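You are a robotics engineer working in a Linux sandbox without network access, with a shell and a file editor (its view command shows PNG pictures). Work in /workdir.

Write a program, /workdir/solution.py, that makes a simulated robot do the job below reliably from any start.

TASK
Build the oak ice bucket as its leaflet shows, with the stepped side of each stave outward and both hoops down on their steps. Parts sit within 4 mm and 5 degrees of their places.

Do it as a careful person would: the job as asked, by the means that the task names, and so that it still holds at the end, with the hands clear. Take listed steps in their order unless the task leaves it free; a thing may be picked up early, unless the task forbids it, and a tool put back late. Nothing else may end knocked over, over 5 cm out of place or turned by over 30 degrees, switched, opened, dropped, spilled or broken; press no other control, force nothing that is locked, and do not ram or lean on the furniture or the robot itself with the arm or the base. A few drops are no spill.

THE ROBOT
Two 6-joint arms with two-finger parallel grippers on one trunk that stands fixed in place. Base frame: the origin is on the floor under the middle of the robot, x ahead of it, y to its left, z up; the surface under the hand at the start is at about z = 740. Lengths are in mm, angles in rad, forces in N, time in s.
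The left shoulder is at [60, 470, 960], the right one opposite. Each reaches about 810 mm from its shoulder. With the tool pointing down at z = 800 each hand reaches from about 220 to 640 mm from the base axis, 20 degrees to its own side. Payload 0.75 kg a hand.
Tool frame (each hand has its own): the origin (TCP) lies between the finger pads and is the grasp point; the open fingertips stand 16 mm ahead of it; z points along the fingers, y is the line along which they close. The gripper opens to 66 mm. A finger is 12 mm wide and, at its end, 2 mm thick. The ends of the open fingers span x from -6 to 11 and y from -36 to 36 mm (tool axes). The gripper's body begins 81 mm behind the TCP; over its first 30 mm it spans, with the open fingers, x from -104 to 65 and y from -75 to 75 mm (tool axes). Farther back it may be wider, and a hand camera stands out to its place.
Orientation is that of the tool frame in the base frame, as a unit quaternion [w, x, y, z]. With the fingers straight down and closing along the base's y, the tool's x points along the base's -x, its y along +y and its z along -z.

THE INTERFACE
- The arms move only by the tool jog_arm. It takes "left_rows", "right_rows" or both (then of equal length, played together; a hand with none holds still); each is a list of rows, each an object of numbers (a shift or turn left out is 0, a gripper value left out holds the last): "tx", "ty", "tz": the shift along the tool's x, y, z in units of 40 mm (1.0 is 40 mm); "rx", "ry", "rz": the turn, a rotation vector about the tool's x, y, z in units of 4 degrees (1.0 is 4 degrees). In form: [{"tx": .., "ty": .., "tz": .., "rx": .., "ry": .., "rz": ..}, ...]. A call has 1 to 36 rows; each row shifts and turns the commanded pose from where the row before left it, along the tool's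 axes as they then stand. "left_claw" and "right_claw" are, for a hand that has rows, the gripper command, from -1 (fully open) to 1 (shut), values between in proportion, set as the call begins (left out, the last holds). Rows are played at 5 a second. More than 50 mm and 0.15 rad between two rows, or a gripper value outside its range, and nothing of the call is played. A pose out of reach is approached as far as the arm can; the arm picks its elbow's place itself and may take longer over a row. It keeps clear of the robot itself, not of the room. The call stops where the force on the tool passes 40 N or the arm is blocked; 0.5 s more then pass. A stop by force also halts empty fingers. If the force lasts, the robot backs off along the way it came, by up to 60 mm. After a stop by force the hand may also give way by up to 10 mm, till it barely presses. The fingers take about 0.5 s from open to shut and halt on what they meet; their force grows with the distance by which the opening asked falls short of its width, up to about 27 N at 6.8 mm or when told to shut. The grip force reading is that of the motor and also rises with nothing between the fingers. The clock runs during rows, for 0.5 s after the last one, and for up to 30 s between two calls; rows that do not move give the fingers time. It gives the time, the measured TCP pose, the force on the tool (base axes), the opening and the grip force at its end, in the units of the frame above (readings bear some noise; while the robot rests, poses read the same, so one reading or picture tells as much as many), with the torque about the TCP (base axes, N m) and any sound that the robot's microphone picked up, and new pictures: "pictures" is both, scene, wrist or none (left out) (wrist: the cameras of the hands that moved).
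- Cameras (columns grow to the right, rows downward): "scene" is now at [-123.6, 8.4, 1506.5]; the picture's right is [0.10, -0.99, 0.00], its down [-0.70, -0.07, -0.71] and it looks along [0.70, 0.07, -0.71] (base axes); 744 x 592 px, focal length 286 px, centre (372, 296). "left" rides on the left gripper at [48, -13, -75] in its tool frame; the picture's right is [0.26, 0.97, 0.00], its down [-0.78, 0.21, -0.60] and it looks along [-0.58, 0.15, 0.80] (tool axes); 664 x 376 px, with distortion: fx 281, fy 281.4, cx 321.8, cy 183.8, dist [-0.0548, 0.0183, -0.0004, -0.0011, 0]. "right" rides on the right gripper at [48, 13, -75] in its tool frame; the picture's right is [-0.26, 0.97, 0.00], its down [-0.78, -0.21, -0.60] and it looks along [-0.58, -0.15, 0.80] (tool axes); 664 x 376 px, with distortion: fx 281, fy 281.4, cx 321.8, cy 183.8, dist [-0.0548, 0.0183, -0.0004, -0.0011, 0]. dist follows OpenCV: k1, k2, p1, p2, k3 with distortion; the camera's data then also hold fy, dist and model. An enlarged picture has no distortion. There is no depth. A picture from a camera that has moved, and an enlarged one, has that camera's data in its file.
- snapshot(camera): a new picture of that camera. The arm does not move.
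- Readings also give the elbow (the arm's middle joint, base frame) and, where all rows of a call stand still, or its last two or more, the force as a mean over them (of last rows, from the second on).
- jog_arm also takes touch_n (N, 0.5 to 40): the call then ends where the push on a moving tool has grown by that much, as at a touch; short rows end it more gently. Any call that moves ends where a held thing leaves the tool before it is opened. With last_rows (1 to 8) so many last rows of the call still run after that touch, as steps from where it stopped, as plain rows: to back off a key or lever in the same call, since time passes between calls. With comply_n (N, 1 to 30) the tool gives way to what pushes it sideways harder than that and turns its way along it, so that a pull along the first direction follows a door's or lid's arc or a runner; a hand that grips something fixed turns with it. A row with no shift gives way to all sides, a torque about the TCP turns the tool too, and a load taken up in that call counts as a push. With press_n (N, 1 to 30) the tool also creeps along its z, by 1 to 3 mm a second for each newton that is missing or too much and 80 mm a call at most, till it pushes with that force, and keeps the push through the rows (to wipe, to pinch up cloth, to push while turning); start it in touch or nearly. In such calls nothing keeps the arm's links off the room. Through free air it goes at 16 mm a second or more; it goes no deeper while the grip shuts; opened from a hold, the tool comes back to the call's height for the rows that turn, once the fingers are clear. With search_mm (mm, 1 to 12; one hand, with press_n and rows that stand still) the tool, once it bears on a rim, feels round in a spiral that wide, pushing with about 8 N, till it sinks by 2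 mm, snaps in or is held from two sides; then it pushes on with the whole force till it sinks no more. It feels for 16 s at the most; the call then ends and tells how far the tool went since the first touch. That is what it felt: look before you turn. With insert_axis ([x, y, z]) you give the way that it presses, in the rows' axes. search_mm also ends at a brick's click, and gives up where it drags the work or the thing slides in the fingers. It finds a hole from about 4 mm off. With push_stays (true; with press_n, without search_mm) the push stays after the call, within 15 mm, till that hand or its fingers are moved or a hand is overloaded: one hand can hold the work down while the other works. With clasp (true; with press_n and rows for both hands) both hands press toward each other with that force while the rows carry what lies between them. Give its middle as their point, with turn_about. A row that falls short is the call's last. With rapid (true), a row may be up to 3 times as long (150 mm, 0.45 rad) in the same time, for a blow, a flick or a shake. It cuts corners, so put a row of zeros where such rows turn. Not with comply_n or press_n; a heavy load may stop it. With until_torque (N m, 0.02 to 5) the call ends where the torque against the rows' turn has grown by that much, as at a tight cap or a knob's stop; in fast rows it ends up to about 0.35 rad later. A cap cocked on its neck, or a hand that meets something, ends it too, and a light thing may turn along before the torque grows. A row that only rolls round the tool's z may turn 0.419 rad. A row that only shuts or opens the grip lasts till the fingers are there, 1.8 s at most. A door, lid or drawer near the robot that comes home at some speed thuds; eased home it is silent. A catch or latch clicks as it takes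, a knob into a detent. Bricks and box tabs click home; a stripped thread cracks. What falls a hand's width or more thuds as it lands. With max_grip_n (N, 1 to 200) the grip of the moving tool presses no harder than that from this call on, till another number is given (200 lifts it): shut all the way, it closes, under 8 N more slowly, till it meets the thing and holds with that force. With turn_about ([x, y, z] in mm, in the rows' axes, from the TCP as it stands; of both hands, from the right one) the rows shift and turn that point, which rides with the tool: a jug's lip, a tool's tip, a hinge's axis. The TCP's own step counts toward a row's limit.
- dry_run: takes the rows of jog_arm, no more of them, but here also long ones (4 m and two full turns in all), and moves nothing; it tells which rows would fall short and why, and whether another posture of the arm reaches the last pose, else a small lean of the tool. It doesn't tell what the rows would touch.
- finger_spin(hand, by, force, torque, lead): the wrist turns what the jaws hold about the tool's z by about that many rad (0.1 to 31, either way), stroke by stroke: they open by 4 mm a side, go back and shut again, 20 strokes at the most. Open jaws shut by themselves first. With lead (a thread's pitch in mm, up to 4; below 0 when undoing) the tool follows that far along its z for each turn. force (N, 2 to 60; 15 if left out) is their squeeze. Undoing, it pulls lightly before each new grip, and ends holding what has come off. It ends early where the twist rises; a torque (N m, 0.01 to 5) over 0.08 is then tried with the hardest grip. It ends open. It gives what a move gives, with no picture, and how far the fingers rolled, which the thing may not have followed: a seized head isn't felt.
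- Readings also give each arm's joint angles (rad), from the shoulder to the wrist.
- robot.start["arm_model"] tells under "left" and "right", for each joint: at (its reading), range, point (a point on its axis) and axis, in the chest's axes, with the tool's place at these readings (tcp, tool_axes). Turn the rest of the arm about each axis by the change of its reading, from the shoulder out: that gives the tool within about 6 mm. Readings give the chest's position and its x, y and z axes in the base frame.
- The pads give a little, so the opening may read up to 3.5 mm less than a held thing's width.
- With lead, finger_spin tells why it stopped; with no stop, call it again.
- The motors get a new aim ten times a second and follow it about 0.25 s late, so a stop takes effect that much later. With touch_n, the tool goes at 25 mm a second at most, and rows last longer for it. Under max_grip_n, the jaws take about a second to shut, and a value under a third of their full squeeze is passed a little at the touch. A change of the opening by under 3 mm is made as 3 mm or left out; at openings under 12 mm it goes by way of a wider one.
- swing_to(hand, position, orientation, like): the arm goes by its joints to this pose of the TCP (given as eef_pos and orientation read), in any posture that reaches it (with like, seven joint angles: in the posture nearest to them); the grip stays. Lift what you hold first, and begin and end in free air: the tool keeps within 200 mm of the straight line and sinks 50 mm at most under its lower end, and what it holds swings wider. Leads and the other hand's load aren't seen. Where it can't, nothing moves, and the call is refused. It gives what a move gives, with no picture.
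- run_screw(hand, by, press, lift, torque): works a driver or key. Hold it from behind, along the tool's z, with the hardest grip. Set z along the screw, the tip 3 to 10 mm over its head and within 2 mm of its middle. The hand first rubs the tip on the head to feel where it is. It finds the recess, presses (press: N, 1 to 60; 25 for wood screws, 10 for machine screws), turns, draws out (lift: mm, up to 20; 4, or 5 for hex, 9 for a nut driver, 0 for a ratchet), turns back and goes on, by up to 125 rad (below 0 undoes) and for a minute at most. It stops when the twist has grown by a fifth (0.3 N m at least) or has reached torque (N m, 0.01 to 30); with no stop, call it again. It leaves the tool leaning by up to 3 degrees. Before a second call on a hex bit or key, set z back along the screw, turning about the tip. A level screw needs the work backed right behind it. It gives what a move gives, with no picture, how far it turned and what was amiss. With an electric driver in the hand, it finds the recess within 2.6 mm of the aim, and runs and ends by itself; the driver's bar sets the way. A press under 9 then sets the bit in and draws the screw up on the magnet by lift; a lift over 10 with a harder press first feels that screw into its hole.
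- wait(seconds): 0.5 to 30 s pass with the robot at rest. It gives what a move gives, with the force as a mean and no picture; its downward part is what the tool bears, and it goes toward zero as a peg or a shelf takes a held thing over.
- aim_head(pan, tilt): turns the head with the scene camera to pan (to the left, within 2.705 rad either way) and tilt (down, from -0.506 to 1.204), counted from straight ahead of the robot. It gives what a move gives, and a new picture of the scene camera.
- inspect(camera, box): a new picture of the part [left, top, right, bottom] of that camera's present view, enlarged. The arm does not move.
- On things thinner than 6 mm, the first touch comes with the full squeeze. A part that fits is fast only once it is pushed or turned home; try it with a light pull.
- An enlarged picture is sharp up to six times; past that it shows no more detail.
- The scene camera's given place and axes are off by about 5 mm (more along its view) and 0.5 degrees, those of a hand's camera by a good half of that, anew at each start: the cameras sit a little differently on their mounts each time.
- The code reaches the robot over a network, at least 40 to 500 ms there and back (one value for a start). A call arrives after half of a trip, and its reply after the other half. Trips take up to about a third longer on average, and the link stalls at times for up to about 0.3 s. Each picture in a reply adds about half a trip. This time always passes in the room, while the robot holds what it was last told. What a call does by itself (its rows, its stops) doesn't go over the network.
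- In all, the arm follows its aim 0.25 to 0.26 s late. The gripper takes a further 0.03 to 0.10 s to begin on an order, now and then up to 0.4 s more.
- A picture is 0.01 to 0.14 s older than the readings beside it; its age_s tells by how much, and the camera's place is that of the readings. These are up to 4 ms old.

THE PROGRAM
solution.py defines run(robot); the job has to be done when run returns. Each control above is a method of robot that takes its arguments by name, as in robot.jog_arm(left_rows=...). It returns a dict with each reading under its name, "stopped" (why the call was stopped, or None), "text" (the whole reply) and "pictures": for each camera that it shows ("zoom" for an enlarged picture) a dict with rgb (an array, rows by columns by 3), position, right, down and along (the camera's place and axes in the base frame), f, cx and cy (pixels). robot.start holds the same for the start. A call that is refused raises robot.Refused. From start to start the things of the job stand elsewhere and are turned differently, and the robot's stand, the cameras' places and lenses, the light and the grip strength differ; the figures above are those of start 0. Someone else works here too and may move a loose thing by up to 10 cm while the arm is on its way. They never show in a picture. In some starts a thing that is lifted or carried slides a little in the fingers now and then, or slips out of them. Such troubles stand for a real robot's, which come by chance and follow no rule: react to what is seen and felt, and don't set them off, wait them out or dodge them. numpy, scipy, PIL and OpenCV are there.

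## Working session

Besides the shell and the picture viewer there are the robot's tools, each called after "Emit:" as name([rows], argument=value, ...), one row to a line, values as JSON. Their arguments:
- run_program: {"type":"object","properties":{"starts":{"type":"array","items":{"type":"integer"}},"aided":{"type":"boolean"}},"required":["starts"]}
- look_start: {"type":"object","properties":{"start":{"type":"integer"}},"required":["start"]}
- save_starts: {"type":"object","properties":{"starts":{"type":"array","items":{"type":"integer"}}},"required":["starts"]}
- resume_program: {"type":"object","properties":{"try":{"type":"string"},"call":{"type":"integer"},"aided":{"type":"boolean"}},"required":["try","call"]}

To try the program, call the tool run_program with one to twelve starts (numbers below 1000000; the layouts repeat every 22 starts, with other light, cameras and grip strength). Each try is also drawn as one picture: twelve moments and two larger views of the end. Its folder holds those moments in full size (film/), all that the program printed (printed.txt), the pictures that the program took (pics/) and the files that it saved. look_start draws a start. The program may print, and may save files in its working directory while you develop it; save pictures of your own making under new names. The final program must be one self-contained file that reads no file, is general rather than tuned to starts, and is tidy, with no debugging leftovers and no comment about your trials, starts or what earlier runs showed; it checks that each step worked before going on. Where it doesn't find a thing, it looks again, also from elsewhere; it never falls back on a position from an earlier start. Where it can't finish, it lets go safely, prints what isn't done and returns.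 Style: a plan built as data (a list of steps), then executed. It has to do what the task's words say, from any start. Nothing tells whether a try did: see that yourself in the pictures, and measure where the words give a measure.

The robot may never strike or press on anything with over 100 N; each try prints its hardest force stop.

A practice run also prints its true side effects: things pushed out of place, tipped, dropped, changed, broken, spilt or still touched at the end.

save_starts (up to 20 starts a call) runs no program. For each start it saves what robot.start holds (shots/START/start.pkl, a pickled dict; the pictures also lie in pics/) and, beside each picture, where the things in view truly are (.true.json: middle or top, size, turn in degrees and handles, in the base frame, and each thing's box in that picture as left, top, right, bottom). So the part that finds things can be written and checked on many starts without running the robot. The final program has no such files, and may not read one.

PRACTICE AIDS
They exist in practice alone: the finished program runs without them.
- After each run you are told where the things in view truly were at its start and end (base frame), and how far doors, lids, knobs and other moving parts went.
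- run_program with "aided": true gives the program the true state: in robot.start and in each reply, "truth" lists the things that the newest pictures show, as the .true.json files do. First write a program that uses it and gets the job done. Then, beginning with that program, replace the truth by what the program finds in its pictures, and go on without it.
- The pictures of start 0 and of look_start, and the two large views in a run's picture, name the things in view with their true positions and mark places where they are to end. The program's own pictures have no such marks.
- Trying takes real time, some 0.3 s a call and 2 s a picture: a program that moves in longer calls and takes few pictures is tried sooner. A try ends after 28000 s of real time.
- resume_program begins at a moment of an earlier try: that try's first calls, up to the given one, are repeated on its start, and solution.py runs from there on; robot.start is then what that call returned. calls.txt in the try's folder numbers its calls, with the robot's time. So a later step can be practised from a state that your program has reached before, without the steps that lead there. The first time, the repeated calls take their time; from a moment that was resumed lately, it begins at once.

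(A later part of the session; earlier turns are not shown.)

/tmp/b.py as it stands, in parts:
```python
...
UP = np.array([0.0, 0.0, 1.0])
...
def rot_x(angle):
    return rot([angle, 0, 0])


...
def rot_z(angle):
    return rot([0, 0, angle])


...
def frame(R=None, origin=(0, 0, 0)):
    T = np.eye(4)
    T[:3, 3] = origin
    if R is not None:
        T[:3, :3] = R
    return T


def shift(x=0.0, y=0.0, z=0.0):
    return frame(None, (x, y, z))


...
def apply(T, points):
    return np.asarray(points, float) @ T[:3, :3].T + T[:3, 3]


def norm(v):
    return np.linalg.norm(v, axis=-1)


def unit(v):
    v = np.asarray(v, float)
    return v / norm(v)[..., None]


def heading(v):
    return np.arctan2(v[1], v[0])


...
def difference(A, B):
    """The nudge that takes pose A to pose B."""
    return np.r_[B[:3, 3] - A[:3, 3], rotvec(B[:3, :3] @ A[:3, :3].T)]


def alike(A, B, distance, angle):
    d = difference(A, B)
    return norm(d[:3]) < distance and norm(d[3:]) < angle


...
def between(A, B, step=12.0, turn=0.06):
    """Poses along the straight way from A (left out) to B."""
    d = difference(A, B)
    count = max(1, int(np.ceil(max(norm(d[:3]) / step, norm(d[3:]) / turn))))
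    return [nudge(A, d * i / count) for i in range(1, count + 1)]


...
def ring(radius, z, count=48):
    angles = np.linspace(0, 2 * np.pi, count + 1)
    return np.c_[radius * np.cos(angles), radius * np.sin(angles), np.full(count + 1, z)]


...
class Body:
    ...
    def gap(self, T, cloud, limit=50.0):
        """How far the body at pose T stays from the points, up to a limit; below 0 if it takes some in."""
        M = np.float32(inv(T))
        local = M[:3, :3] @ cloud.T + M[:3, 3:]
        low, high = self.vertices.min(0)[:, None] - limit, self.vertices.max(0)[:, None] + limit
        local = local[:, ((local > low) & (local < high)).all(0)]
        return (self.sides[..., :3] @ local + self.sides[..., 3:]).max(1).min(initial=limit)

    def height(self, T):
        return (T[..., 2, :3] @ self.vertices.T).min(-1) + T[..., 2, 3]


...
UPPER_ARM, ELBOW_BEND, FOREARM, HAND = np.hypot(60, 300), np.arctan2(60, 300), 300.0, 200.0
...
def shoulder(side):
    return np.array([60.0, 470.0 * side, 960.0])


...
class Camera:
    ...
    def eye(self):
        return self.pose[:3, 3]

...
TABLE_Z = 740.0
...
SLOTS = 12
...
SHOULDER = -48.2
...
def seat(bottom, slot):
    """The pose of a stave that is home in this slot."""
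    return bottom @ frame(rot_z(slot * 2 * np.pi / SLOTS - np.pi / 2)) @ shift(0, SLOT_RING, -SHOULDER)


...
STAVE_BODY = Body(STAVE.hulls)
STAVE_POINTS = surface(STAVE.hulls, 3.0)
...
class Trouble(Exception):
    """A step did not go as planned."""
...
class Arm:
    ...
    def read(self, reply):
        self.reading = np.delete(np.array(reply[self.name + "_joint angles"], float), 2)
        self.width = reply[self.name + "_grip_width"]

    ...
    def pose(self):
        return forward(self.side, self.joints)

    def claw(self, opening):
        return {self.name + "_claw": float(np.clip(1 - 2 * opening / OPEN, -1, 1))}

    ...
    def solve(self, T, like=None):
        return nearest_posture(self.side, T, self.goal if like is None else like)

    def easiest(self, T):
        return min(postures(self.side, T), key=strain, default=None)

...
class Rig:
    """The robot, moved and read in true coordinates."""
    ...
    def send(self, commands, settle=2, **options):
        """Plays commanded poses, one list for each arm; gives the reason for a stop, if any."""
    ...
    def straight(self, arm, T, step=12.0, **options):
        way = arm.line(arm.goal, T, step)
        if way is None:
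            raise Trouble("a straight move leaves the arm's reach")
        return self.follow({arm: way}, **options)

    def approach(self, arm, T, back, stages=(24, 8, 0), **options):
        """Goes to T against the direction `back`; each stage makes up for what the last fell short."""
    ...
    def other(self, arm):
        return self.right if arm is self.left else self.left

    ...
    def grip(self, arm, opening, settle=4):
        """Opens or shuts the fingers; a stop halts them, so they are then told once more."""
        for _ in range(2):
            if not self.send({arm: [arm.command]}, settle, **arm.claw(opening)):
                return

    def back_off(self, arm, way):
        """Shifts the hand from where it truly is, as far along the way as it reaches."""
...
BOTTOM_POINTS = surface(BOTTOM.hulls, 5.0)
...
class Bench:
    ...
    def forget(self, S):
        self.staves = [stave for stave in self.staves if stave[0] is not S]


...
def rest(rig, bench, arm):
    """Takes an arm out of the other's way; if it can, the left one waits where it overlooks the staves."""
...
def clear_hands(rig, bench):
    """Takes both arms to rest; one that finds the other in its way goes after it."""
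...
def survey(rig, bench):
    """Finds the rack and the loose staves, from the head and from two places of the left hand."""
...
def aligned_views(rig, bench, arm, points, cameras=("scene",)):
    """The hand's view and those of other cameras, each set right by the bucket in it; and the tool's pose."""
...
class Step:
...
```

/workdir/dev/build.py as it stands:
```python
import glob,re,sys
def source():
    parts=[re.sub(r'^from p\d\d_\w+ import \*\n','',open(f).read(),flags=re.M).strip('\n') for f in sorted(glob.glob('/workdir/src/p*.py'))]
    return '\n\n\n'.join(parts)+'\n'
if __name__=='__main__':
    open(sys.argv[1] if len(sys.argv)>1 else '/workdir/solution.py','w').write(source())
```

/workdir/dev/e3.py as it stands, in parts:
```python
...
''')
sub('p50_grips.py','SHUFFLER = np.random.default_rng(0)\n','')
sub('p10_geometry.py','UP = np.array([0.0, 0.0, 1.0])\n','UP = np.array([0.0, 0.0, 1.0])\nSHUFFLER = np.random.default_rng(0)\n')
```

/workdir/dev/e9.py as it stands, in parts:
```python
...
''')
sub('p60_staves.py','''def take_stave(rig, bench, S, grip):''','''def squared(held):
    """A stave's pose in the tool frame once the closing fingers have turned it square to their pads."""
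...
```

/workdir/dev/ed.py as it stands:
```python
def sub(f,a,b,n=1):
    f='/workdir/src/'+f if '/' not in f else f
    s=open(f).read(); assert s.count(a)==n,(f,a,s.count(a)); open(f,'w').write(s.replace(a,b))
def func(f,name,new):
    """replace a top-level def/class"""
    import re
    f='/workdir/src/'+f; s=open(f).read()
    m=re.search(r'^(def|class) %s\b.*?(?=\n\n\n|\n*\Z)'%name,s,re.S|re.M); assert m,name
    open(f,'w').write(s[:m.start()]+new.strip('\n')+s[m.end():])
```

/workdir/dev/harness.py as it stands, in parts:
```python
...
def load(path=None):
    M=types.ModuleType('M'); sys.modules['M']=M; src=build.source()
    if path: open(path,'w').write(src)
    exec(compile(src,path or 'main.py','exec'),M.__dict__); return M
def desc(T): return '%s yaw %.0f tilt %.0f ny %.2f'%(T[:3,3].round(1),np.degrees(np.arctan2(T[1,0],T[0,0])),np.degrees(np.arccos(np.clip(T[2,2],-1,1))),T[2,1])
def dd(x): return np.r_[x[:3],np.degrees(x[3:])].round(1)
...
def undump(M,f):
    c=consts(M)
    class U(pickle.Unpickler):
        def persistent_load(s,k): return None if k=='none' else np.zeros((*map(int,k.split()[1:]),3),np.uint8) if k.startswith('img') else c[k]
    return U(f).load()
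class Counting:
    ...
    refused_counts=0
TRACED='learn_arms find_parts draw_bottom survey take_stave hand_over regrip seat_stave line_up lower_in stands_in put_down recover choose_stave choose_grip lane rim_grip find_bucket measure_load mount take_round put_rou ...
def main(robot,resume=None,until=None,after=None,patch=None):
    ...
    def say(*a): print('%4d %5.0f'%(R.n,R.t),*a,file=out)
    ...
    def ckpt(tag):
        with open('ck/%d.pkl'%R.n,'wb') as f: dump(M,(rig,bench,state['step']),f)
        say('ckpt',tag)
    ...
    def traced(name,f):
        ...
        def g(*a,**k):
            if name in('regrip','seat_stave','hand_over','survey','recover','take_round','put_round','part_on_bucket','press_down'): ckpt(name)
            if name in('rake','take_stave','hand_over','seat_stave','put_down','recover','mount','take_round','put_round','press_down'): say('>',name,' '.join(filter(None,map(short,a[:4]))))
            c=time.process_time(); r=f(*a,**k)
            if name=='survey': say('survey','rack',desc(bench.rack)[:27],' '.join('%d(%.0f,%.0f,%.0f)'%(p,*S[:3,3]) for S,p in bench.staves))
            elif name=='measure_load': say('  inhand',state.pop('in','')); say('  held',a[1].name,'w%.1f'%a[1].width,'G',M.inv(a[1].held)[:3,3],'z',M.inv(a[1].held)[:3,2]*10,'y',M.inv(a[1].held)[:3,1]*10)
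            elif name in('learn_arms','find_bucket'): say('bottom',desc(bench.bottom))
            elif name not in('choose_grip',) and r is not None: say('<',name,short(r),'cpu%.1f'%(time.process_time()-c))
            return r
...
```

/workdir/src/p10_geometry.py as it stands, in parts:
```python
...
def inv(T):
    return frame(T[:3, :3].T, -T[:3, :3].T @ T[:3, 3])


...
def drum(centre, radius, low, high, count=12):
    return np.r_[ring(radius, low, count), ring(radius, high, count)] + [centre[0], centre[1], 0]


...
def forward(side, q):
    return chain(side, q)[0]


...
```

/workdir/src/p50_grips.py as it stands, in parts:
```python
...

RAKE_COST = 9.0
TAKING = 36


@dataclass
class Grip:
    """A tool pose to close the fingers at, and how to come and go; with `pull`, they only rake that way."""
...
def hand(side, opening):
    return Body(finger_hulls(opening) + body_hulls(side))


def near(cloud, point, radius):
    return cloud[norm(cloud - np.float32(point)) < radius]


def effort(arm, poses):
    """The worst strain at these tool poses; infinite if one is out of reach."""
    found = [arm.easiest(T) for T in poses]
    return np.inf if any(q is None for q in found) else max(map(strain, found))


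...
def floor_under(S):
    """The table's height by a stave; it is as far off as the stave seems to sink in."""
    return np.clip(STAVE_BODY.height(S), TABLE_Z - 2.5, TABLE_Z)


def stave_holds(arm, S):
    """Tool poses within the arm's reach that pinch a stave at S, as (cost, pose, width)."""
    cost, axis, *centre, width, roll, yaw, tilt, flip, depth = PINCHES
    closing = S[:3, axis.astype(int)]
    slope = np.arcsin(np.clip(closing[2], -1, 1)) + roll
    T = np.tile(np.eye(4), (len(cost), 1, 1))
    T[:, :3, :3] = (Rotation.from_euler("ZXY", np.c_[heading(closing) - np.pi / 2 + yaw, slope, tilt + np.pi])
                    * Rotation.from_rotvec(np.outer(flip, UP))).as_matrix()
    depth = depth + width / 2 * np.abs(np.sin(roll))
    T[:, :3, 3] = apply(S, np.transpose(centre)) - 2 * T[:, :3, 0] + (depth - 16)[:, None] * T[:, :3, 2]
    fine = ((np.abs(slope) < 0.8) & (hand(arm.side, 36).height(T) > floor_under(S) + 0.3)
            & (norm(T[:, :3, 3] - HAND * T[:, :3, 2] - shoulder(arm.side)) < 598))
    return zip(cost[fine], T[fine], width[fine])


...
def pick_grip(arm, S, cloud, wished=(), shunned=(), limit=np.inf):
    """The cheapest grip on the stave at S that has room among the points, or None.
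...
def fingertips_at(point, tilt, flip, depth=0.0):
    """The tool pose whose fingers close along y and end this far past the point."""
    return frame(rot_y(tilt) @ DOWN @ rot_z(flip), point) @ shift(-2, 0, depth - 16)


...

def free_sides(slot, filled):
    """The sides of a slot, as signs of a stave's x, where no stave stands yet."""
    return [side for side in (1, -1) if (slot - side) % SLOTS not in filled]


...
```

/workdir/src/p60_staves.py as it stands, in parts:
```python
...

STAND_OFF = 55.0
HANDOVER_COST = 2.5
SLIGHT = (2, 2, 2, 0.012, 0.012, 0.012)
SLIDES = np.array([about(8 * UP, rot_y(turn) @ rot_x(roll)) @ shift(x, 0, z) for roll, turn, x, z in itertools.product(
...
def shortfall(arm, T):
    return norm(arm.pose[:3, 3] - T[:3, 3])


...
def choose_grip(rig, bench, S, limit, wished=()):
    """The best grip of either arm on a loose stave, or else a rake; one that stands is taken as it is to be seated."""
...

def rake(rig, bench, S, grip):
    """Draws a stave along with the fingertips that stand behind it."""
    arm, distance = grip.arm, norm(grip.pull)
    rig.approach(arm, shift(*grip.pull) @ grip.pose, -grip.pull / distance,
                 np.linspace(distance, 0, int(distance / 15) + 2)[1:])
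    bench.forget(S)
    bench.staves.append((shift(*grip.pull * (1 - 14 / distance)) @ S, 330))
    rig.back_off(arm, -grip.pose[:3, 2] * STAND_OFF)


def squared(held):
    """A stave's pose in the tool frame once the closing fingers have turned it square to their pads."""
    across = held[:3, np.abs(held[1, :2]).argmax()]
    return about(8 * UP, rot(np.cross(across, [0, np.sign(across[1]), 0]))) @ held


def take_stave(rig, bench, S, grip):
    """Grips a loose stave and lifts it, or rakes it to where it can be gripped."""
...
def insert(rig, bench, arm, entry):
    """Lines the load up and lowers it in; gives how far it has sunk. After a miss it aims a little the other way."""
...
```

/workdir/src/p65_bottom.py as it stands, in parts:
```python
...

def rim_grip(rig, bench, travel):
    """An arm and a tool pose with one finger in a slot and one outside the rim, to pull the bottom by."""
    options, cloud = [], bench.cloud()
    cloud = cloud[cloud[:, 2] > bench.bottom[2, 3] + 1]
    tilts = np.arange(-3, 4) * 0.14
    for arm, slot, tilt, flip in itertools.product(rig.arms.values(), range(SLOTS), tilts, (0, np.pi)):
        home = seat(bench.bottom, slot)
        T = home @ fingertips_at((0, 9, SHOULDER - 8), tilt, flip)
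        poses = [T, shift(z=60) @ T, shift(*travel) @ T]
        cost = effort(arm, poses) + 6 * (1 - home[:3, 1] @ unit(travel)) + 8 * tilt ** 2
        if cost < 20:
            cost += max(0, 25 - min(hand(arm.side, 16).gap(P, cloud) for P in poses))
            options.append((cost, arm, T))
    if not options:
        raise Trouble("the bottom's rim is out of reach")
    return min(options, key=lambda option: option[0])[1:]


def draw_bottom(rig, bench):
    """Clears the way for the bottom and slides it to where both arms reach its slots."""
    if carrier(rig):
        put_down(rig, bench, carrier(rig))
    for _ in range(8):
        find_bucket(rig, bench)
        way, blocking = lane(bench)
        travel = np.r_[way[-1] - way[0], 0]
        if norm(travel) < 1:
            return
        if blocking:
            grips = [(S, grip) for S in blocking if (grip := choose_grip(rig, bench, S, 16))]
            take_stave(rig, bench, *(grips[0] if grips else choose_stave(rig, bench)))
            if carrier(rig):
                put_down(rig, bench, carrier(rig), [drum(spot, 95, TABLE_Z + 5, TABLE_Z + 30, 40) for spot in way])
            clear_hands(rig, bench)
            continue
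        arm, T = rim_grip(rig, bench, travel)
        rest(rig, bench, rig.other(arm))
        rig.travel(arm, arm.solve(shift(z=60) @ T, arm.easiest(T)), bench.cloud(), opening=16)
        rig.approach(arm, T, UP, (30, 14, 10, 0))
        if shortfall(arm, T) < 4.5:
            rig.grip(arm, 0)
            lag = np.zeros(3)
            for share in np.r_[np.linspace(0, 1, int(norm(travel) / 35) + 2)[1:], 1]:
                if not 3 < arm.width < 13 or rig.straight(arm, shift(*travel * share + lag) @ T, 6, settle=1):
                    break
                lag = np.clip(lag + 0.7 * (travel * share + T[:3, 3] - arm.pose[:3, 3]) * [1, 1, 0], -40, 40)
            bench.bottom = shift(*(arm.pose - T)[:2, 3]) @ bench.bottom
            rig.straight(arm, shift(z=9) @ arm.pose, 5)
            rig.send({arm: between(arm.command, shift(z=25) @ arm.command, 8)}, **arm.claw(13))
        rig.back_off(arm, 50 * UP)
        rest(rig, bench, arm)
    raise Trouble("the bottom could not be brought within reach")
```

```bash
cd /workdir; python - <<'E'
import sys; sys.path.insert(0,'dev')
from ed import *
sub('p50_grips.py','''def free_sides(slot, filled):''','''def drag_poses(arm, S):
    """Tool poses with the fingertips on top of a lying stave, as (cost, pose), cheapest first."""
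    points, out, poses = apply(S, STAVE_POINTS), heading(S[:3, 3] - shoulder(arm.side)), []
    for along, turn, tilt, flip in itertools.product((0, 18, -18, 42, -40), (0, 0.3, -0.3, 0.7, -0.7),
                                                     (0, 0.3, 0.5, 0.7, 0.85), (0, np.pi)):
        x, y, _ = apply(S, along * UP)
        top = points[norm(points[:, :2] - (x, y)) < 9, 2].max()
        T = frame(rot_z(out + turn), (x, y, top + 6 * np.sin(tilt))) @ fingertips_at((0, 0, 0), -tilt, flip)
        if wrist_reach(arm, T) < FULL_REACH and hand(arm.side, DRAGGING).height(T) > TABLE_Z + 7:
            poses.append(((along / 40) ** 2 + abs(turn) + tilt ** 2 + effort(arm, [T, T @ shift(z=-60)]), T))
    return sorted(poses, key=lambda option: option[0])


def pick_drag(arms, S, cloud, shunned=(), limit=np.inf):
    """The cheapest way to drag a lying stave to where it can be gripped, or None."""
    cloud, pulls, best = near(cloud, S[:3, 3], 450), [], None
    for way in ring(1, 0, 12)[3:10]:
        for distance in range(10, 161, 10):
            there = shift(*way * distance) @ S
            if STAVE_BODY.gap(shift(z=2) @ there, cloud, 1) < -2.5 or there[0, 3] < 300:
                break
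            if distance % 40 == 0:
                pulls += [(grip.cost + distance / 120, way * distance) for arm in arms
                          if (grip := pick_grip(arm, there, cloud, limit=7))]
    for arm in arms:
        body = hand(arm.side, DRAGGING)
        for (cost, T), (gripping, pull) in itertools.product(drag_poses(arm, S), pulls):
            cost += DRAG_COST + gripping + 2 * sum(alike(T, P, 15, 0.3) for P in shunned)
            path = [T @ shift(z=-30), T @ shift(z=-60), T, *between(T, shift(*pull) @ T, 20)]
            if cost < limit and min(body.gap(P, cloud, 5) for P in path) > 3:
                cost += effort(arm, path[-1:])
                if cost < limit:
                    best, limit = Grip(cost, arm, T, DRAGGING, pull=pull), cost
    return best


def free_sides(slot, filled):''')
sub('p50_grips.py','''RAKE_COST = 9.0
''','''RAKE_COST = 9.0
DRAG_COST = 4.0
DRAGGING = 6
FULL_REACH = 598.0
''')
sub('p50_grips.py','''def effort(arm, poses):''','''def wrist_reach(arm, T):
    return norm(T[..., :3, 3] - HAND * T[..., :3, 2] - shoulder(arm.side))


def effort(arm, poses):''')
sub('p50_grips.py','''    fine = ((np.abs(slope) < 0.8) & (hand(arm.side, 36).height(T) > floor_under(S) + 0.3)
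            & (norm(T[:, :3, 3] - HAND * T[:, :3, 2] - shoulder(arm.side)) < 598))''','''    fine = ((np.abs(slope) < 0.8) & (hand(arm.side, 36).height(T) > floor_under(S) + 0.3)
            & (wrist_reach(arm, T) < FULL_REACH))''')
sub('p60_staves.py','''def squared(held):''','''def drag(rig, bench, S, grip):
    """Bears on a stave with the fingertips and draws it along under them."""
    for way in (-PRESS * UP, grip.pull - PRESS * UP):
        rig.straight(grip.arm, shift(*way) @ grip.pose, 5, settle=1)
    bench.forget(S)
    bench.vacated.append(apply(S, STAVE_BODY.vertices))
    bench.staves.append((shift(*grip.pull) @ S, 330))
    rig.back_off(grip.arm, STAND_OFF * UP)


def squared(held):''')
sub('p60_staves.py','''            rake(rig, bench, S, grip)
''','''            (drag if grip.opening == DRAGGING else rake)(rig, bench, S, grip)
''')
sub('p60_staves.py','''STAND_OFF = 55.0
''','''STAND_OFF = 55.0
PRESS = 12.0
''')

func('p65_bottom.py','rim_grip','''
def rim_grip(rig, bench, travel):
    """An arm and a tool pose with one finger in a slot and one outside the rim, to pull the bottom by."""
    options, cloud = [], bench.cloud()
    cloud = cloud[cloud[:, 2] > bench.bottom[2, 3] + 1]
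    ways = itertools.product(range(SLOTS), np.arange(-3, 4) * 0.14, (0, 0.2, 0.35, 0.5), (0, np.pi))
    for arm, (slot, tilt, lean, flip) in itertools.product(rig.arms.values(), ways):
        home = seat(bench.bottom, slot)
        T = home @ frame(rot_x(-lean), (SHOULDER - 8) * UP) @ fingertips_at((0, 9, 0), tilt, flip)
        poses = [T, shift(z=60) @ T, shift(*travel) @ T]
        if wrist_reach(arm, T) < FULL_REACH:
            cost = effort(arm, poses) + 6 * (1 - home[:3, 1] @ unit(travel)) + 8 * tilt ** 2 + 5 * np.sqrt(lean)
            if cost < 20:
                options.append((cost + 25 - min(hand(arm.side, 16).gap(P, cloud, 25) for P in poses), arm, T))
    if not options:
        raise Trouble("the bottom's rim is out of reach")
    return min(options, key=lambda option: option[0])[1:]


def pull_bottom(rig, bench, travel):
    """Slides the bottom by its rim. Leaning fingers would lever it up, so they only hook it a short way."""
    arm, T = rim_grip(rig, bench, travel)
    rest(rig, bench, rig.other(arm))
    rig.travel(arm, arm.solve(shift(z=60) @ T, arm.easiest(T)), bench.cloud(), opening=16)
    _, tool = aligned_views(rig, bench, arm, apply(bench.bottom, BOTTOM_POINTS), ())
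    T, hooked = shift(*(arm.pose - tool)[:3, 3]) @ T, abs(T[2, 1]) > 0.1
    rig.approach(arm, T, UP, (30, 14, 10, 0))
    if shortfall(arm, T) < 4.5:
        if hooked:
            travel = unit(travel) * min(80, norm(travel))
        else:
            rig.grip(arm, 0)
        lag = np.zeros(3)
        for share in np.r_[np.linspace(0, 1, int(norm(travel) / 35) + 2)[1:], 1]:
            if not (hooked or 3 < arm.width < 13) or rig.straight(arm, shift(*travel * share + lag) @ T, 6, settle=1):
                break
            lag = np.clip(lag + 0.7 * (travel * share + T[:3, 3] - arm.pose[:3, 3]) * [1, 1, 0], -40, 40)
        bench.bottom = shift(*(arm.pose - T)[:2, 3]) @ bench.bottom
        rig.straight(arm, shift(z=9) @ arm.pose, 5)
        rig.send({arm: between(arm.command, shift(z=25) @ arm.command, 8)}, **arm.claw(max(13, arm.width)))
    rig.back_off(arm, 50 * UP)
    rest(rig, bench, arm)
''')
s=open('src/p65_bottom.py').read()
a=s.index('''            clear_hands(rig, bench)
            continue
'''); b=s.index('''    raise Trouble("the bottom could not be brought''')
s=s[:a]+'''            clear_hands(rig, bench)
        else:
            pull_bottom(rig, bench, travel)
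'''+s[b:]
open('src/p65_bottom.py','w').write(s)
sub('dev/harness.py',"round_grip rake'.split()","round_grip rake drag pull_bottom'.split()")
sub('dev/harness.py',"if name in('rake','take_stave'","if name in('drag','pull_bottom','rake','take_stave'")
E
cat > dev/drag_test.py <<'E'
"""Practice only: drags the farthest lying staves and tells how far they truly went."""
import os,numpy as np
def patch(M,rig,bench):
    start=int(os.getcwd().split('start')[-1]); done=[]
    drag=M.drag
    def truth(): return np.array([t['centre'] for t in rig.robot.truth if 'stave' in t['name']])
    def drag2(rig,bench,S,grip):
        before=truth(); b=before[M.norm(before-S[:3,3]).argmin()]; M.ckpt('drag')
        bo=M.Rig.back_off
        def bo2(s,arm,way):
            M.say('   end of pull',M.dd(M.difference(M.shift(*grip.pull)@grip.pose,arm.pose)),rig.reply[arm.name+'_force']); return bo(s,arm,way)
        M.Rig.back_off=bo2
        try: drag(rig,bench,S,grip)
        finally: M.Rig.back_off=bo
        rig.robot.snapshot(camera=grip.arm.name); after=truth()
        new=[a for a in after if M.norm(before-a).min()>1.5 and M.norm(a-b)<200]
        print('P%d tilt %.2f at %s pull %s went %s'%(M.PRESS,np.arccos(-grip.pose[2,2]),b,grip.pull[:2].round(),[a-b for a in new]))
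        done.append(S[:3,3]+grip.pull)
    M.drag=drag2
    def test(rig,bench,k):
        M.PRESS=(12,20,7)[k]
        far=sorted([S for S,p in bench.staves if p>260 and abs(S[2,2])<.3 and all(M.norm(S[:3,3]-d)>40 for d in done)],key=lambda S:5*S[2,3]-min(M.norm(S[:2,3]-M.shoulder(s)[:2]) for s in(1,-1)))
        for S in far[:5]:
            g=M.pick_drag(list(rig.arms.values()),S,bench.cloud(S),bench.failed_grips)
            M.say('cand',M.desc(S),g and (round(g.cost,1),g.arm.name,g.pull))
            if g: M.take_stave(rig,bench,S,g); M.clear_hands(rig,bench); M.survey(rig,bench); return
    plan=M.plan
    M.plan=lambda:plan()[:3]+[M.Step('drag %d'%k,test,(k,),2) for k in range(3)]
E
cat > solution.py <<'E'
import sys,os; sys.path.insert(0,'/workdir/dev')
import harness,drag_test
def run(robot):
    harness.main(robot,patch=drag_test.patch)
E
python dev/build.py /tmp/b.py; python -c "
import sys; sys.path.insert(0,'/tmp'); import b; import numpy as np
T=b.fingertips_at((0,0,0),-0.8,0); print(T[:3,2], b.hand(1,6).height(T)); T=b.fingertips_at((0,0,0),-0.85,np.pi); print(b.hand(1,6).height(T))
print((b.frame(b.rot_x(-0.5))@b.fingertips_at((0,9,0),0,0))[:3,2], b.seat(np.eye(4),0)[:3], b.ring(1,0,12)[3:10].round(2))"; ls runs/02[34]*/ck 2>/dev/null | head -3
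```

```text
[ 0.71735609  0.         -0.69670671] -4.304136545397137
-11.180070291343506
[ 0.         -0.47942554 -0.87758256] [[ 6.12323400e-17  1.00000000e+00  0.00000000e+00  6.20000000e+01]
 [-1.00000000e+00  6.12323400e-17  0.00000000e+00  3.79640508e-15]
 [ 0.00000000e+00  0.00000000e+00  1.00000000e+00  4.82000000e+01]] [[ 0.    1.    0.  ]
 [-0.5   0.87  0.  ]
 [-0.87  0.5   0.  ]
 [-1.    0.    0.  ]
 [-0.87 -0.5   0.  ]
 [-0.5  -0.87  0.  ]
 [-0.   -1.    0.  ]]
runs/023_start22/ck:
0.pkl
1005.pkl
```

Emit:
run_program(starts=[62,60,10,20], aided=true)

```text
start 62: the program ran to its end; ended at 342 s after 161 calls; force stops 0; side effects: none; picture: runs/030_start62/film.png
truly, at the start (base frame, mm): bucket bottom middle [524.0, -18.0, 753.0], turned 110.0 degrees; oak stave middle [432.0, 358.0, 746.0], turned -173.0 degrees; oak stave middle [489.0, 435.0, 746.0], turned -153.0 degrees; oak stave middle [376.0, 223.0, 747.0], turned 85.0 degrees; oak stave middle [363.0, 173.0, 746.0], turned -97.0 degrees; oak stave middle [566.0, 286.0, 771.0], turned 26.0 degrees; oak stave middle [523.0, 269.0, 754.0], turned 179.0 degrees; oak stave middle [618.0, 300.0, 809.0], turned -70.0 degrees; oak stave middle [614.0, 375.0, 746.0], turned 142.0 degrees; oak stave middle [641.0, 285.0, 812.0], turned -93.0 degrees; oak stave middle [672.0, 174.0, 765.0], turned -94.0 degrees; oak stave middle [445.0, 173.0, 755.0], turned -11.0 degrees; oak stave middle [575.0, 147.0, 771.0], turned -102.0 degrees; black hoop middle [614.0, -223.0, 757.0], turned -91.0 degrees; brass hoop middle [458.0, -382.0, 757.0], turned -91.0 degrees; steel liner middle [620.0, -388.0, 802.0], turned -91.0 degrees
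truly, at the end (base frame, mm): bucket bottom middle [439.0, -26.0, 753.0], turned 107.0 degrees; oak stave middle [432.0, 358.0, 746.0], turned -173.0 degrees; oak stave middle [489.0, 435.0, 746.0], turned -153.0 degrees; oak stave middle [376.0, 223.0, 747.0], turned 85.0 degrees; oak stave middle [363.0, 173.0, 746.0], turned -97.0 degrees; oak stave middle [566.0, 286.0, 771.0], turned 26.0 degrees; oak stave middle [523.0, 269.0, 754.0], turned 179.0 degrees; oak stave middle [618.0, 302.0, 809.0], turned -71.0 degrees; oak stave middle [524.0, 190.0, 773.0], turned -89.0 degrees; oak stave middle [641.0, 285.0, 812.0], turned -93.0 degrees; oak stave middle [660.0, 196.0, 768.0], turned -95.0 degrees; oak stave middle [445.0, 173.0, 755.0], turned -11.0 degrees; oak stave middle [576.0, 147.0, 771.0], turned -101.0 degrees; black hoop middle [614.0, -223.0, 757.0], turned -91.0 degrees; brass hoop middle [458.0, -382.0, 757.0], turned -91.0 degrees; steel liner middle [620.0, -388.0, 802.0], turned -91.0 degrees
P12 tilt 0.70 at [673. 174. 765.] pull [-20.  35.] went [array([-13.,  22.,   3.])]
FAILED drag 2
filled 0 mounted 0 t 342 calls 161 cpu 41 rss 248

start 60: the program ran to its end; ended at 305 s after 143 calls; force stops 0; side effects: none; picture: runs/030_start60/film.png
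truly, at the start (base frame, mm): bucket bottom middle [590.0, -92.0, 753.0], turned -124.0 degrees; oak stave middle [376.0, 258.0, 747.0], turned -15.0 degrees; oak stave middle [473.0, 283.0, 752.0], turned -4.0 degrees; oak stave middle [618.0, 203.0, 766.0], turned -120.0 degrees; oak stave middle [464.0, 318.0, 760.0], turned -91.0 degrees; oak stave middle [336.0, 120.0, 747.0], turned 136.0 degrees; oak stave middle [514.0, 83.0, 771.0], turned -87.0 degrees; oak stave middle [632.0, 36.0, 747.0], turned -78.0 degrees; oak stave middle [535.0, 139.0, 771.0], turned -85.0 degrees; oak stave middle [583.0, 260.0, 812.0], turned -91.0 degrees; oak stave middle [411.0, 234.0, 770.0], turned 89.0 degrees; oak stave middle [548.0, 216.0, 755.0], turned 6.0 degrees; oak stave middle [611.0, 358.0, 746.0], turned 164.0 degrees; black hoop middle [587.0, -290.0, 757.0], turned -90.0 degrees; brass hoop middle [366.0, -455.0, 757.0], turned -81.0 degrees; steel liner middle [555.0, -462.0, 802.0], turned 15.0 degrees
truly, at the end (base frame, mm): bucket bottom middle [374.0, -50.0, 753.0], turned -127.0 degrees; oak stave middle [376.0, 258.0, 747.0], turned -15.0 degrees; oak stave middle [473.0, 283.0, 752.0], turned -4.0 degrees; oak stave middle [618.0, 203.0, 766.0], turned -120.0 degrees; oak stave middle [464.0, 318.0, 760.0], turned -91.0 degrees; oak stave middle [336.0, 120.0, 747.0], turned 136.0 degrees; oak stave middle [507.0, 83.0, 771.0], turned -100.0 degrees; oak stave middle [630.0, 30.0, 747.0], turned -76.0 degrees; oak stave middle [535.0, 139.0, 771.0], turned -85.0 degrees; oak stave middle [583.0, 260.0, 812.0], turned -91.0 degrees; oak stave middle [411.0, 234.0, 770.0], turned 89.0 degrees; oak stave middle [548.0, 216.0, 755.0], turned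 6.0 degrees; oak stave middle [609.0, 359.0, 746.0], turned 164.0 degrees; black hoop middle [587.0, -290.0, 757.0], turned -90.0 degrees; brass hoop middle [366.0, -455.0, 757.0], turned -81.0 degrees; steel liner middle [555.0, -462.0, 802.0], turned 15.0 degrees
P12 tilt 0.70 at [632.  36. 748.] pull [-104.  -60.] went [array([-4., -3.,  0.])]
P20 tilt 0.49 at [628.  33. 748.] pull [-120.    0.] went [array([-121.,   50.,   23.]), array([ 2., -3., -1.])]
P7 tilt 0.30 at [611. 358. 746.] pull [-35.  20.] went [array([-2.,  1.,  0.])]
filled 0 mounted 0 t 305 calls 143 cpu 36 rss 248

start 10: the program ran to its end; ended at 311 s after 151 calls; force stops 0; side effects: none; picture: runs/030_start10/film.png
truly, at the start (base frame, mm): bucket bottom middle [551.0, 31.0, 753.0], turned -80.0 degrees; oak stave middle [465.0, 427.0, 752.0], turned -31.0 degrees; oak stave middle [479.0, 295.0, 812.0], turned -88.0 degrees; oak stave middle [580.0, 208.0, 780.0], turned -84.0 degrees; oak stave middle [484.0, 191.0, 812.0], turned -87.0 degrees; oak stave middle [557.0, 246.0, 768.0], turned 101.0 degrees; oak stave middle [552.0, 487.0, 747.0], turned 25.0 degrees; oak stave middle [556.0, 291.0, 771.0], turned 91.0 degrees; oak stave middle [650.0, 201.0, 768.0], turned 86.0 degrees; oak stave middle [691.0, 114.0, 746.0], turned 37.0 degrees; oak stave middle [433.0, 208.0, 748.0], turned 178.0 degrees; oak stave middle [647.0, 426.0, 747.0], turned -110.0 degrees; oak stave middle [519.0, 181.0, 766.0], turned -162.0 degrees; black hoop middle [629.0, -183.0, 757.0], turned -91.0 degrees; brass hoop middle [471.0, -339.0, 757.0], turned -91.0 degrees; steel liner middle [633.0, -349.0, 802.0], turned -91.0 degrees
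truly, at the end (base frame, mm): bucket bottom middle [437.0, 37.0, 753.0], turned -76.0 degrees; oak stave middle [465.0, 427.0, 752.0], turned -32.0 degrees; oak stave middle [479.0, 295.0, 812.0], turned -88.0 degrees; oak stave middle [579.0, 216.0, 771.0], turned -75.0 degrees; oak stave middle [484.0, 191.0, 812.0], turned -86.0 degrees; oak stave middle [556.0, 248.0, 768.0], turned 102.0 degrees; oak stave middle [552.0, 512.0, 748.0], turned 25.0 degrees; oak stave middle [555.0, 291.0, 771.0], turned 91.0 degrees; oak stave middle [690.0, 113.0, 746.0], turned 38.0 degrees; oak stave middle [433.0, 209.0, 748.0], turned 178.0 degrees; oak stave middle [648.0, 452.0, 748.0], turned -110.0 degrees; oak stave middle [520.0, 175.0, 768.0], turned -166.0 degrees; black hoop middle [629.0, -183.0, 757.0], turned -91.0 degrees; brass hoop middle [471.0, -339.0, 757.0], turned -91.0 degrees; steel liner middle [633.0, -349.0, 802.0], turned -91.0 degrees; bucket lid middle [452.0, -148.0, 769.0], turned -5.0 degrees
P12 tilt 0.30 at [647. 426. 748.] pull [ 0. 40.] went [array([-97.,  64.,   0.]), array([ 0., 25.,  0.])]
P20 tilt 0.49 at [650. 201. 768.] pull [ -0. -80.] went [array([-71.,  15.,   3.]), array([-94.,  47.,   0.]), array([21., -4., -7.]), array([-130.,  -26.,    0.])]
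P7 tilt 0.01 at [550. 490. 748.] pull [ 0. 40.] went [array([ 2., 22.,  0.])]
filled 0 mounted 0 t 310 calls 151 cpu 38 rss 248

start 20: the program ran to its end; ended at 294 s after 143 calls; force stops 0; side effects: none; picture: runs/030_start20/film.png
truly, at the start (base frame, mm): bucket bottom middle [527.0, -75.0, 753.0], turned -56.0 degrees; oak stave middle [509.0, 242.0, 768.0], turned -72.0 degrees; oak stave middle [354.0, 4.0, 746.0], turned -30.0 degrees; oak stave middle [475.0, 109.0, 754.0], turned 179.0 degrees; oak stave middle [432.0, 92.0, 812.0], turned -90.0 degrees; oak stave middle [631.0, 116.0, 757.0], turned 148.0 degrees; oak stave middle [510.0, 196.0, 812.0], turned -90.0 degrees; oak stave middle [401.0, 300.0, 748.0], turned 139.0 degrees; oak stave middle [669.0, 84.0, 746.0], turned 94.0 degrees; oak stave middle [633.0, 204.0, 763.0], turned -85.0 degrees; oak stave middle [397.0, 256.0, 770.0], turned 100.0 degrees; oak stave middle [495.0, 196.0, 808.0], turned 93.0 degrees; oak stave middle [320.0, 214.0, 746.0], turned -123.0 degrees; black hoop middle [587.0, -290.0, 757.0], turned -90.0 degrees; brass hoop middle [433.0, -450.0, 757.0], turned -90.0 degrees; steel liner middle [595.0, -455.0, 802.0], turned -90.0 degrees
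truly, at the end (base frame, mm): bucket bottom middle [429.0, -93.0, 753.0], turned -59.0 degrees; oak stave middle [509.0, 242.0, 768.0], turned -72.0 degrees; oak stave middle [356.0, 37.0, 746.0], turned -30.0 degrees; oak stave middle [475.0, 109.0, 754.0], turned 179.0 degrees; oak stave middle [432.0, 92.0, 812.0], turned -90.0 degrees; oak stave middle [616.0, 99.0, 759.0], turned -178.0 degrees; oak stave middle [510.0, 196.0, 812.0], turned -90.0 degrees; oak stave middle [401.0, 300.0, 748.0], turned 140.0 degrees; oak stave middle [670.0, 84.0, 746.0], turned 93.0 degrees; oak stave middle [630.0, 233.0, 763.0], turned -90.0 degrees; oak stave middle [397.0, 256.0, 770.0], turned 100.0 degrees; oak stave middle [495.0, 196.0, 808.0], turned 93.0 degrees; oak stave middle [320.0, 214.0, 746.0], turned -123.0 degrees; black hoop middle [587.0, -290.0, 757.0], turned -90.0 degrees; brass hoop middle [433.0, -450.0, 757.0], turned -90.0 degrees; steel liner middle [595.0, -455.0, 802.0], turned -90.0 degrees
P12 tilt 0.50 at [631. 116. 757.] pull [-20. -35.] went [array([-15., -17.,   2.])]
P20 tilt 0.49 at [634. 204. 763.] pull [ 0. 40.] went [array([-4., 29.,  0.])]
P7 tilt 0.00 at [355.   4. 746.] pull [ 0. 40.] went [array([ 1., 33.,  0.])]
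filled 0 mounted 0 t 294 calls 143 cpu 36 rss 246
```

```bash
cd /workdir; for s in 60 10; do sed -n '/===== drag 0/,$p' runs/030_start$s/trace.txt | grep -E "reach|end of|PRINT|cand|close|STOP" | cut -c1-170; echo; done; sed -n '/===== bringing/,/===== drag 0/p' runs/030_start62/trace.txt | cut -c1-170; grep PRINT runs/030_start62/trace.txt | cut -c1-150
```

```text
  92   196 cand [632.8  39.9 745.7] yaw 103 tilt 89 ny 1.00 (np.float64(9.1), 'left', array([-103.9,  -60. ,    0. ]))
  95   207     close 0.74 347 [-0.4 -0.2 -0.5 -0.3  0.4 -0.3]
  98   212     reach left [-0.3 -1.  -1.4  0.3  0.   0.3]
  98   212     reach left [-0.3 -1.   0.4  0.3  0.   0.3]
 100   220    end of pull [ -0.2   0.8 -14.4  -0.2  -0.1  -0.2] [9.2, -12.7, -8.5]
 109   238 cand [628.5  36.4 746.5] yaw 104 tilt 90 ny 1.00 (np.float64(10.3), 'left', array([-120.,    0.,    0.]))
 112   247     close 0.68 344 [ 0.   0.5 -1.   0.2  0.5  0. ]
 115   253     reach left [-1.5  0.1 -0.3  0.   0.1 -0.1]
 115   253     reach left [-1.5  0.1  1.5  0.   0.1 -0.1]
 117   260    end of pull [ 11.6   3.5 -15.2  -0.8  -1.    0.7] [9.9, -8.9, -2.4]
 126   273 cand [630.8  33.9 745.5] yaw 104 tilt 90 ny 1.00 None
 126   273 cand [610.4 361.4 749.5] yaw -15 tilt 93 ny -1.00 (np.float64(4.7), 'left', array([-34.6,  20. ,   0. ]))
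 129   283     close 0.78 458 [ 0.4 -0.7 -0.4 -0.2  0.  -0.1]
 132   288     reach left [-1.3 -0.7 -1.   0.  -0.3  0. ]
 132   288     reach left [-1.3 -0.7  0.8  0.  -0.3  0. ]
 134   292    end of pull [ 1.3  0.5 -7.4 -0.3 -0.3 -0.1] [10.3, -1.9, -5.4]

 100   208 cand [641.5 430.1 746.7] yaw 70 tilt 90 ny 1.00 (np.float64(4.9), 'left', array([ 0., 40.,  0.]))
 103   216     close 0.73 211 [-0.3 -0.8 -0.1  0.1  0.   0.2]
 106   222     reach left [-0.2  0.2 -0.6  0.1 -0.4  0.2]
 106   222     reach left [-0.2  0.2  1.2  0.1 -0.4  0.2]
 108   226    end of pull [  4.8 -10.5  -1.   -0.8  -1.6  -1.1] [6.2, -1.2, 1.7]
 117   241 cand [644.9 203.9 772.8] yaw -94 tilt 89 ny -1.00 (np.float64(7.8), 'left', array([ -0., -80.,   0.]))
 120   250     close 0.58 149 [ 0.2  0.  -0.6  1.   0.2  0. ]
 123   256     reach left [-0.9  0.6 -0.6  0.1 -0.3 -0. ]
 123   256     reach left [-0.9  0.6  1.2  0.1 -0.3 -0. ]
 125   262    end of pull [ -0.4  -1.2 -15.   -0.1  -0.2  -0.1] [-18.7, 11.7, 4.1]
 134   278 cand [544.2 493.1 747. ] yaw -154 tilt 90 ny 1.00 (np.float64(4.6), 'left', array([ 0., 40.,  0.]))
 137   287     close 0.83 436 [-0.2 -0.8 -0.8 -0.4 -0.  -0.1]
 140   293     reach left [ 0.3 -0.7 -0.6 -0.   0.1  0.1]
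 140   293     reach left [ 0.3 -0.7  1.2 -0.   0.1  0.1]
 142   296    end of pull [ 4.9 -5.8 -1.4 -0.2 -0.6 -0.4] [-9.6, -2.9, 5.2]

  69   142 ===== bringing the bottom within reach cpu 16
  69   142 ckpt step
  70   142     find_bucket 0.76 [527.  -19.3 766.1] yaw -10 tilt 0 ny 0.00
  70   142 bottom [527.  -19.3 766.1] yaw -10 tilt 0 ny 0.00
  70   142 < lane ([445.9 -19.3], ()) cpu0.0
  70   142 > pull_bottom [-81.1   0.    0. ]
  70   142 < rim_grip (right, [455.9 -13.5 772.9] yaw 80 tilt 164 ny 0.00) cpu0.2
  79   166     reach right [ 0.5  0.1 -1.2 -0.1  0.1 -0. ]
  80   168     shut right 7.8
  90   189     find_bucket 0.23 [443.8 -20.  766.1] yaw -11 tilt 0 ny 0.00
  91   189     find_bucket 0.75 [442.3 -28.  766.1] yaw 107 tilt 0 ny -0.00
  91   189 bottom [442.3 -28.  766.1] yaw 107 tilt 0 ny -0.00
  91   189 < lane ([442.3 -28. ], ()) cpu0.0
  91   189 ===== drag 0 cpu 18
 135   288 PRINT drag 2: a stave is not where it was seen 
 147   311 PRINT drag 2: a stave is not where it was seen 
```

```bash
cd /workdir; cat > solution.py <<'E'
import sys,os; sys.path.insert(0,'/workdir/dev')
import harness,numpy as np,cv2
def after(M,rig,bench):
    arm=rig.left; T=M.forward(1,arm.goal); ims=[]
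    def look(tag):
        v=rig.look('left',M.drum(arm.pose[:3,3],50,740,770)); ims.append(cv2.resize(v.rgb,(480,272))[...,::-1])
        st=[t for t in rig.robot.truth if 'stave' in t['name']]; t=min(st,key=lambda t:M.norm(np.array(t['centre'])-(632,36,747)))
        print(tag,M.dd(M.difference(T,arm.pose)),rig.reply['left_force'],t['centre'],t['yaw'])
    look('on')
    rig.straight(arm,M.shift(z=-10)@T,3); look('pressed')
    for d in (8,16,24,32):
        rig.straight(arm,M.shift(-.87*d,-.5*d,-10)@T,2); look(d)
    cv2.imwrite('/workdir/pics/a.png',np.vstack([np.hstack(ims[:3]),np.hstack(ims[3:])]))
def run(robot):
    harness.main(robot,resume=('030_start60',98),until=0,after=after)
E
```

```text
(no output)
```

Emit:
resume_program(try="030_start60", call=98, aided=true)

```text
start 60: the program ran to its end; ended at 228 s after 11 calls; force stops 0; side effects: none; picture: runs/031_start60/film.png
truly, at the start (base frame, mm): bucket bottom middle [590.0, -92.0, 753.0], turned -124.0 degrees; oak stave middle [376.0, 258.0, 747.0], turned -15.0 degrees; oak stave middle [473.0, 283.0, 752.0], turned -4.0 degrees; oak stave middle [618.0, 203.0, 766.0], turned -120.0 degrees; oak stave middle [464.0, 318.0, 760.0], turned -91.0 degrees; oak stave middle [336.0, 120.0, 747.0], turned 136.0 degrees; oak stave middle [514.0, 83.0, 771.0], turned -87.0 degrees; oak stave middle [632.0, 36.0, 747.0], turned -78.0 degrees; oak stave middle [535.0, 139.0, 771.0], turned -85.0 degrees; oak stave middle [583.0, 260.0, 812.0], turned -91.0 degrees; oak stave middle [411.0, 234.0, 770.0], turned 89.0 degrees; oak stave middle [548.0, 216.0, 755.0], turned 6.0 degrees; oak stave middle [611.0, 358.0, 746.0], turned 164.0 degrees; black hoop middle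 [587.0, -290.0, 757.0], turned -90.0 degrees; brass hoop middle [366.0, -455.0, 757.0], turned -81.0 degrees; steel liner middle [555.0, -462.0, 802.0], turned 15.0 degrees
truly, at the end (base frame, mm): bucket bottom middle [374.0, -50.0, 753.0], turned -127.0 degrees; oak stave middle [376.0, 258.0, 747.0], turned -15.0 degrees; oak stave middle [473.0, 283.0, 752.0], turned -4.0 degrees; oak stave middle [618.0, 203.0, 766.0], turned -120.0 degrees; oak stave middle [464.0, 318.0, 760.0], turned -91.0 degrees; oak stave middle [336.0, 120.0, 747.0], turned 136.0 degrees; oak stave middle [514.0, 83.0, 771.0], turned -87.0 degrees; oak stave middle [624.0, 32.0, 748.0], turned -72.0 degrees; oak stave middle [535.0, 139.0, 771.0], turned -85.0 degrees; oak stave middle [583.0, 260.0, 812.0], turned -91.0 degrees; oak stave middle [411.0, 234.0, 770.0], turned 89.0 degrees; oak stave middle [548.0, 216.0, 755.0], turned 6.0 degrees; oak stave middle [611.0, 358.0, 746.0], turned 164.0 degrees; black hoop middle [587.0, -290.0, 757.0], turned -90.0 degrees; brass hoop middle [366.0, -455.0, 757.0], turned -81.0 degrees; steel liner middle [555.0, -462.0, 802.0], turned 15.0 degrees
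on [-1.  -0.7  1.3  0.   0.  -0.5] [-11.1, 11.4, 3.7] [632.0, 36.0, 748.0] -78.0
pressed [ 3.6 -3.   1.5 -0.8 -1.3 -0.1] [-9.6, 9.4, 8.9] [633.0, 36.0, 748.0] -77.0
8 [ 2.4 -2.6  0.9 -1.3 -1.4 -0.1] [11.3, -9.5, -1.8] [633.0, 36.0, 748.0] -77.0
16 [-5.1 -3.1  1.1 -1.  -1.4  0.2] [12.5, -10.8, -2.3] [632.0, 36.0, 749.0] -77.0
24 [-13.3 -10.8  -0.   -1.   -1.4  -0.1] [9.3, -9.6, -2.5] [624.0, 32.0, 748.0] -72.0
32 [-25.5 -20.8  -0.2  -0.9  -0.9  -0.6] [7.0, -6.6, -3.0] [624.0, 32.0, 748.0] -72.0
filled 0 mounted 0 t 227 calls 109 cpu 3 rss 184
```

View /workdir/pics/a.png

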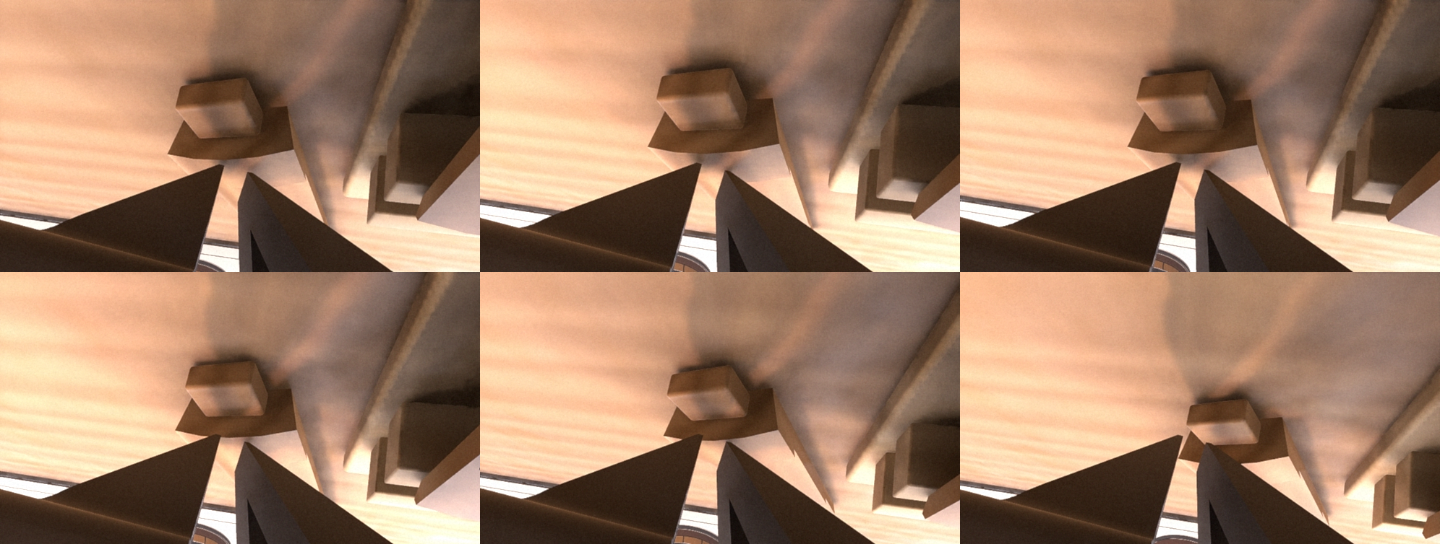

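```bash
cd /workdir; mkdir -p src_drag; cp src/p50_grips.py src/p60_staves.py src_drag/; cp src_029/p60_staves.py src/; python - <<'E'
import sys,re; sys.path.insert(0,'dev')
from ed import *
s=open('src/p50_grips.py').read()
s=s[:s.index('def drag_poses')]+s[s.index('def free_sides'):]
s=s.replace('DRAG_COST = 4.0\nDRAGGING = 6\n','')
open('src/p50_grips.py','w').write(s)
E
cat > dev/t_far.py <<'E'
import sys; sys.path.insert(0,'/workdir/dev')
import harness as H,numpy as np,time
M=H.load(); rig,bench,_=H.undump(M,open('/workdir/runs/030_start60/ck/92.pkl','rb'))
S=min((S for S,p in bench.staves),key=lambda S:M.norm(S[:2,3]-(632,40)))
bench.filled=frozenset(range(10))
def show(S,g):
    if g is None: print('  none'); return
    G=M.inv(S)@g.pose
    print('  %.1f %s w%.0f/%d tip'%(g.cost,g.arm.name,g.width,g.opening),M.apply(G,[2,0,16]),'z',g.pose[:3,2]*10,'y in stave',G[:3,1]*10,'reach %.0f'%M.wrist_reach(g.arm,g.pose),'pull',g.pull, '' if g.pull is None else 'end reach %.0f'%M.wrist_reach(g.arm,M.shift(*g.pull)@g.pose))
for P in (S,M.frame(M.rot_z(np.radians(-72))@S[:3,:3],(656,-41,746))):
    bench.staves=[(P,330)]; bench.failed_grips=[]; print(H.desc(P),P[:3,2]*10)
    for k in range(5):
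        g=M.choose_grip(rig,bench,P,20); show(P,g)
        if g: bench.failed_grips.append(g.pose)
        else: break
E
python dev/t_far.py
```

```text
[632.8  39.9 745.7] yaw 103 tilt 89 ny 1.00 [9.8 2.2 0.1]
  11.5 left w18/46 tip [ -0.2  -0.4 -54.7] z [ 7.  -1.6 -7. ] y in stave [ 9.  -0.   4.3] reach 554 pull None 
  13.5 left w18/46 tip [ -0.2  -0.4 -54.7] z [ 7.  -1.6 -7. ] y in stave [ 9.  -0.   4.3] reach 554 pull None 
  15.5 left w18/46 tip [ -0.2  -0.4 -54.7] z [ 7.  -1.6 -7. ] y in stave [ 9.  -0.   4.3] reach 554 pull None 
  17.5 left w18/46 tip [ -0.2  -0.4 -54.7] z [ 7.  -1.6 -7. ] y in stave [ 9.  -0.   4.3] reach 554 pull None 
  19.5 left w18/46 tip [ -0.2  -0.4 -54.7] z [ 7.  -1.6 -7. ] y in stave [ 9.  -0.   4.3] reach 554 pull None 
[656. -41. 746.] yaw 31 tilt 89 ny 1.00 [ 5.1 -8.6  0.1]
  12.1 left w18/46 tip [  0.2  -0.4 -54.7] z [ 6. -4. -7.] y in stave [ 9.   0.  -4.3] reach 584 pull None 
  14.1 left w18/46 tip [  0.2  -0.4 -54.7] z [ 6. -4. -7.] y in stave [ 9.   0.  -4.3] reach 584 pull None 
  16.1 left w18/46 tip [  0.2  -0.4 -54.7] z [ 6. -4. -7.] y in stave [ 9.   0.  -4.3] reach 584 pull None 
  18.1 left w18/46 tip [  0.2  -0.4 -54.7] z [ 6. -4. -7.] y in stave [ 9.   0.  -4.3] reach 584 pull None 
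  none
```

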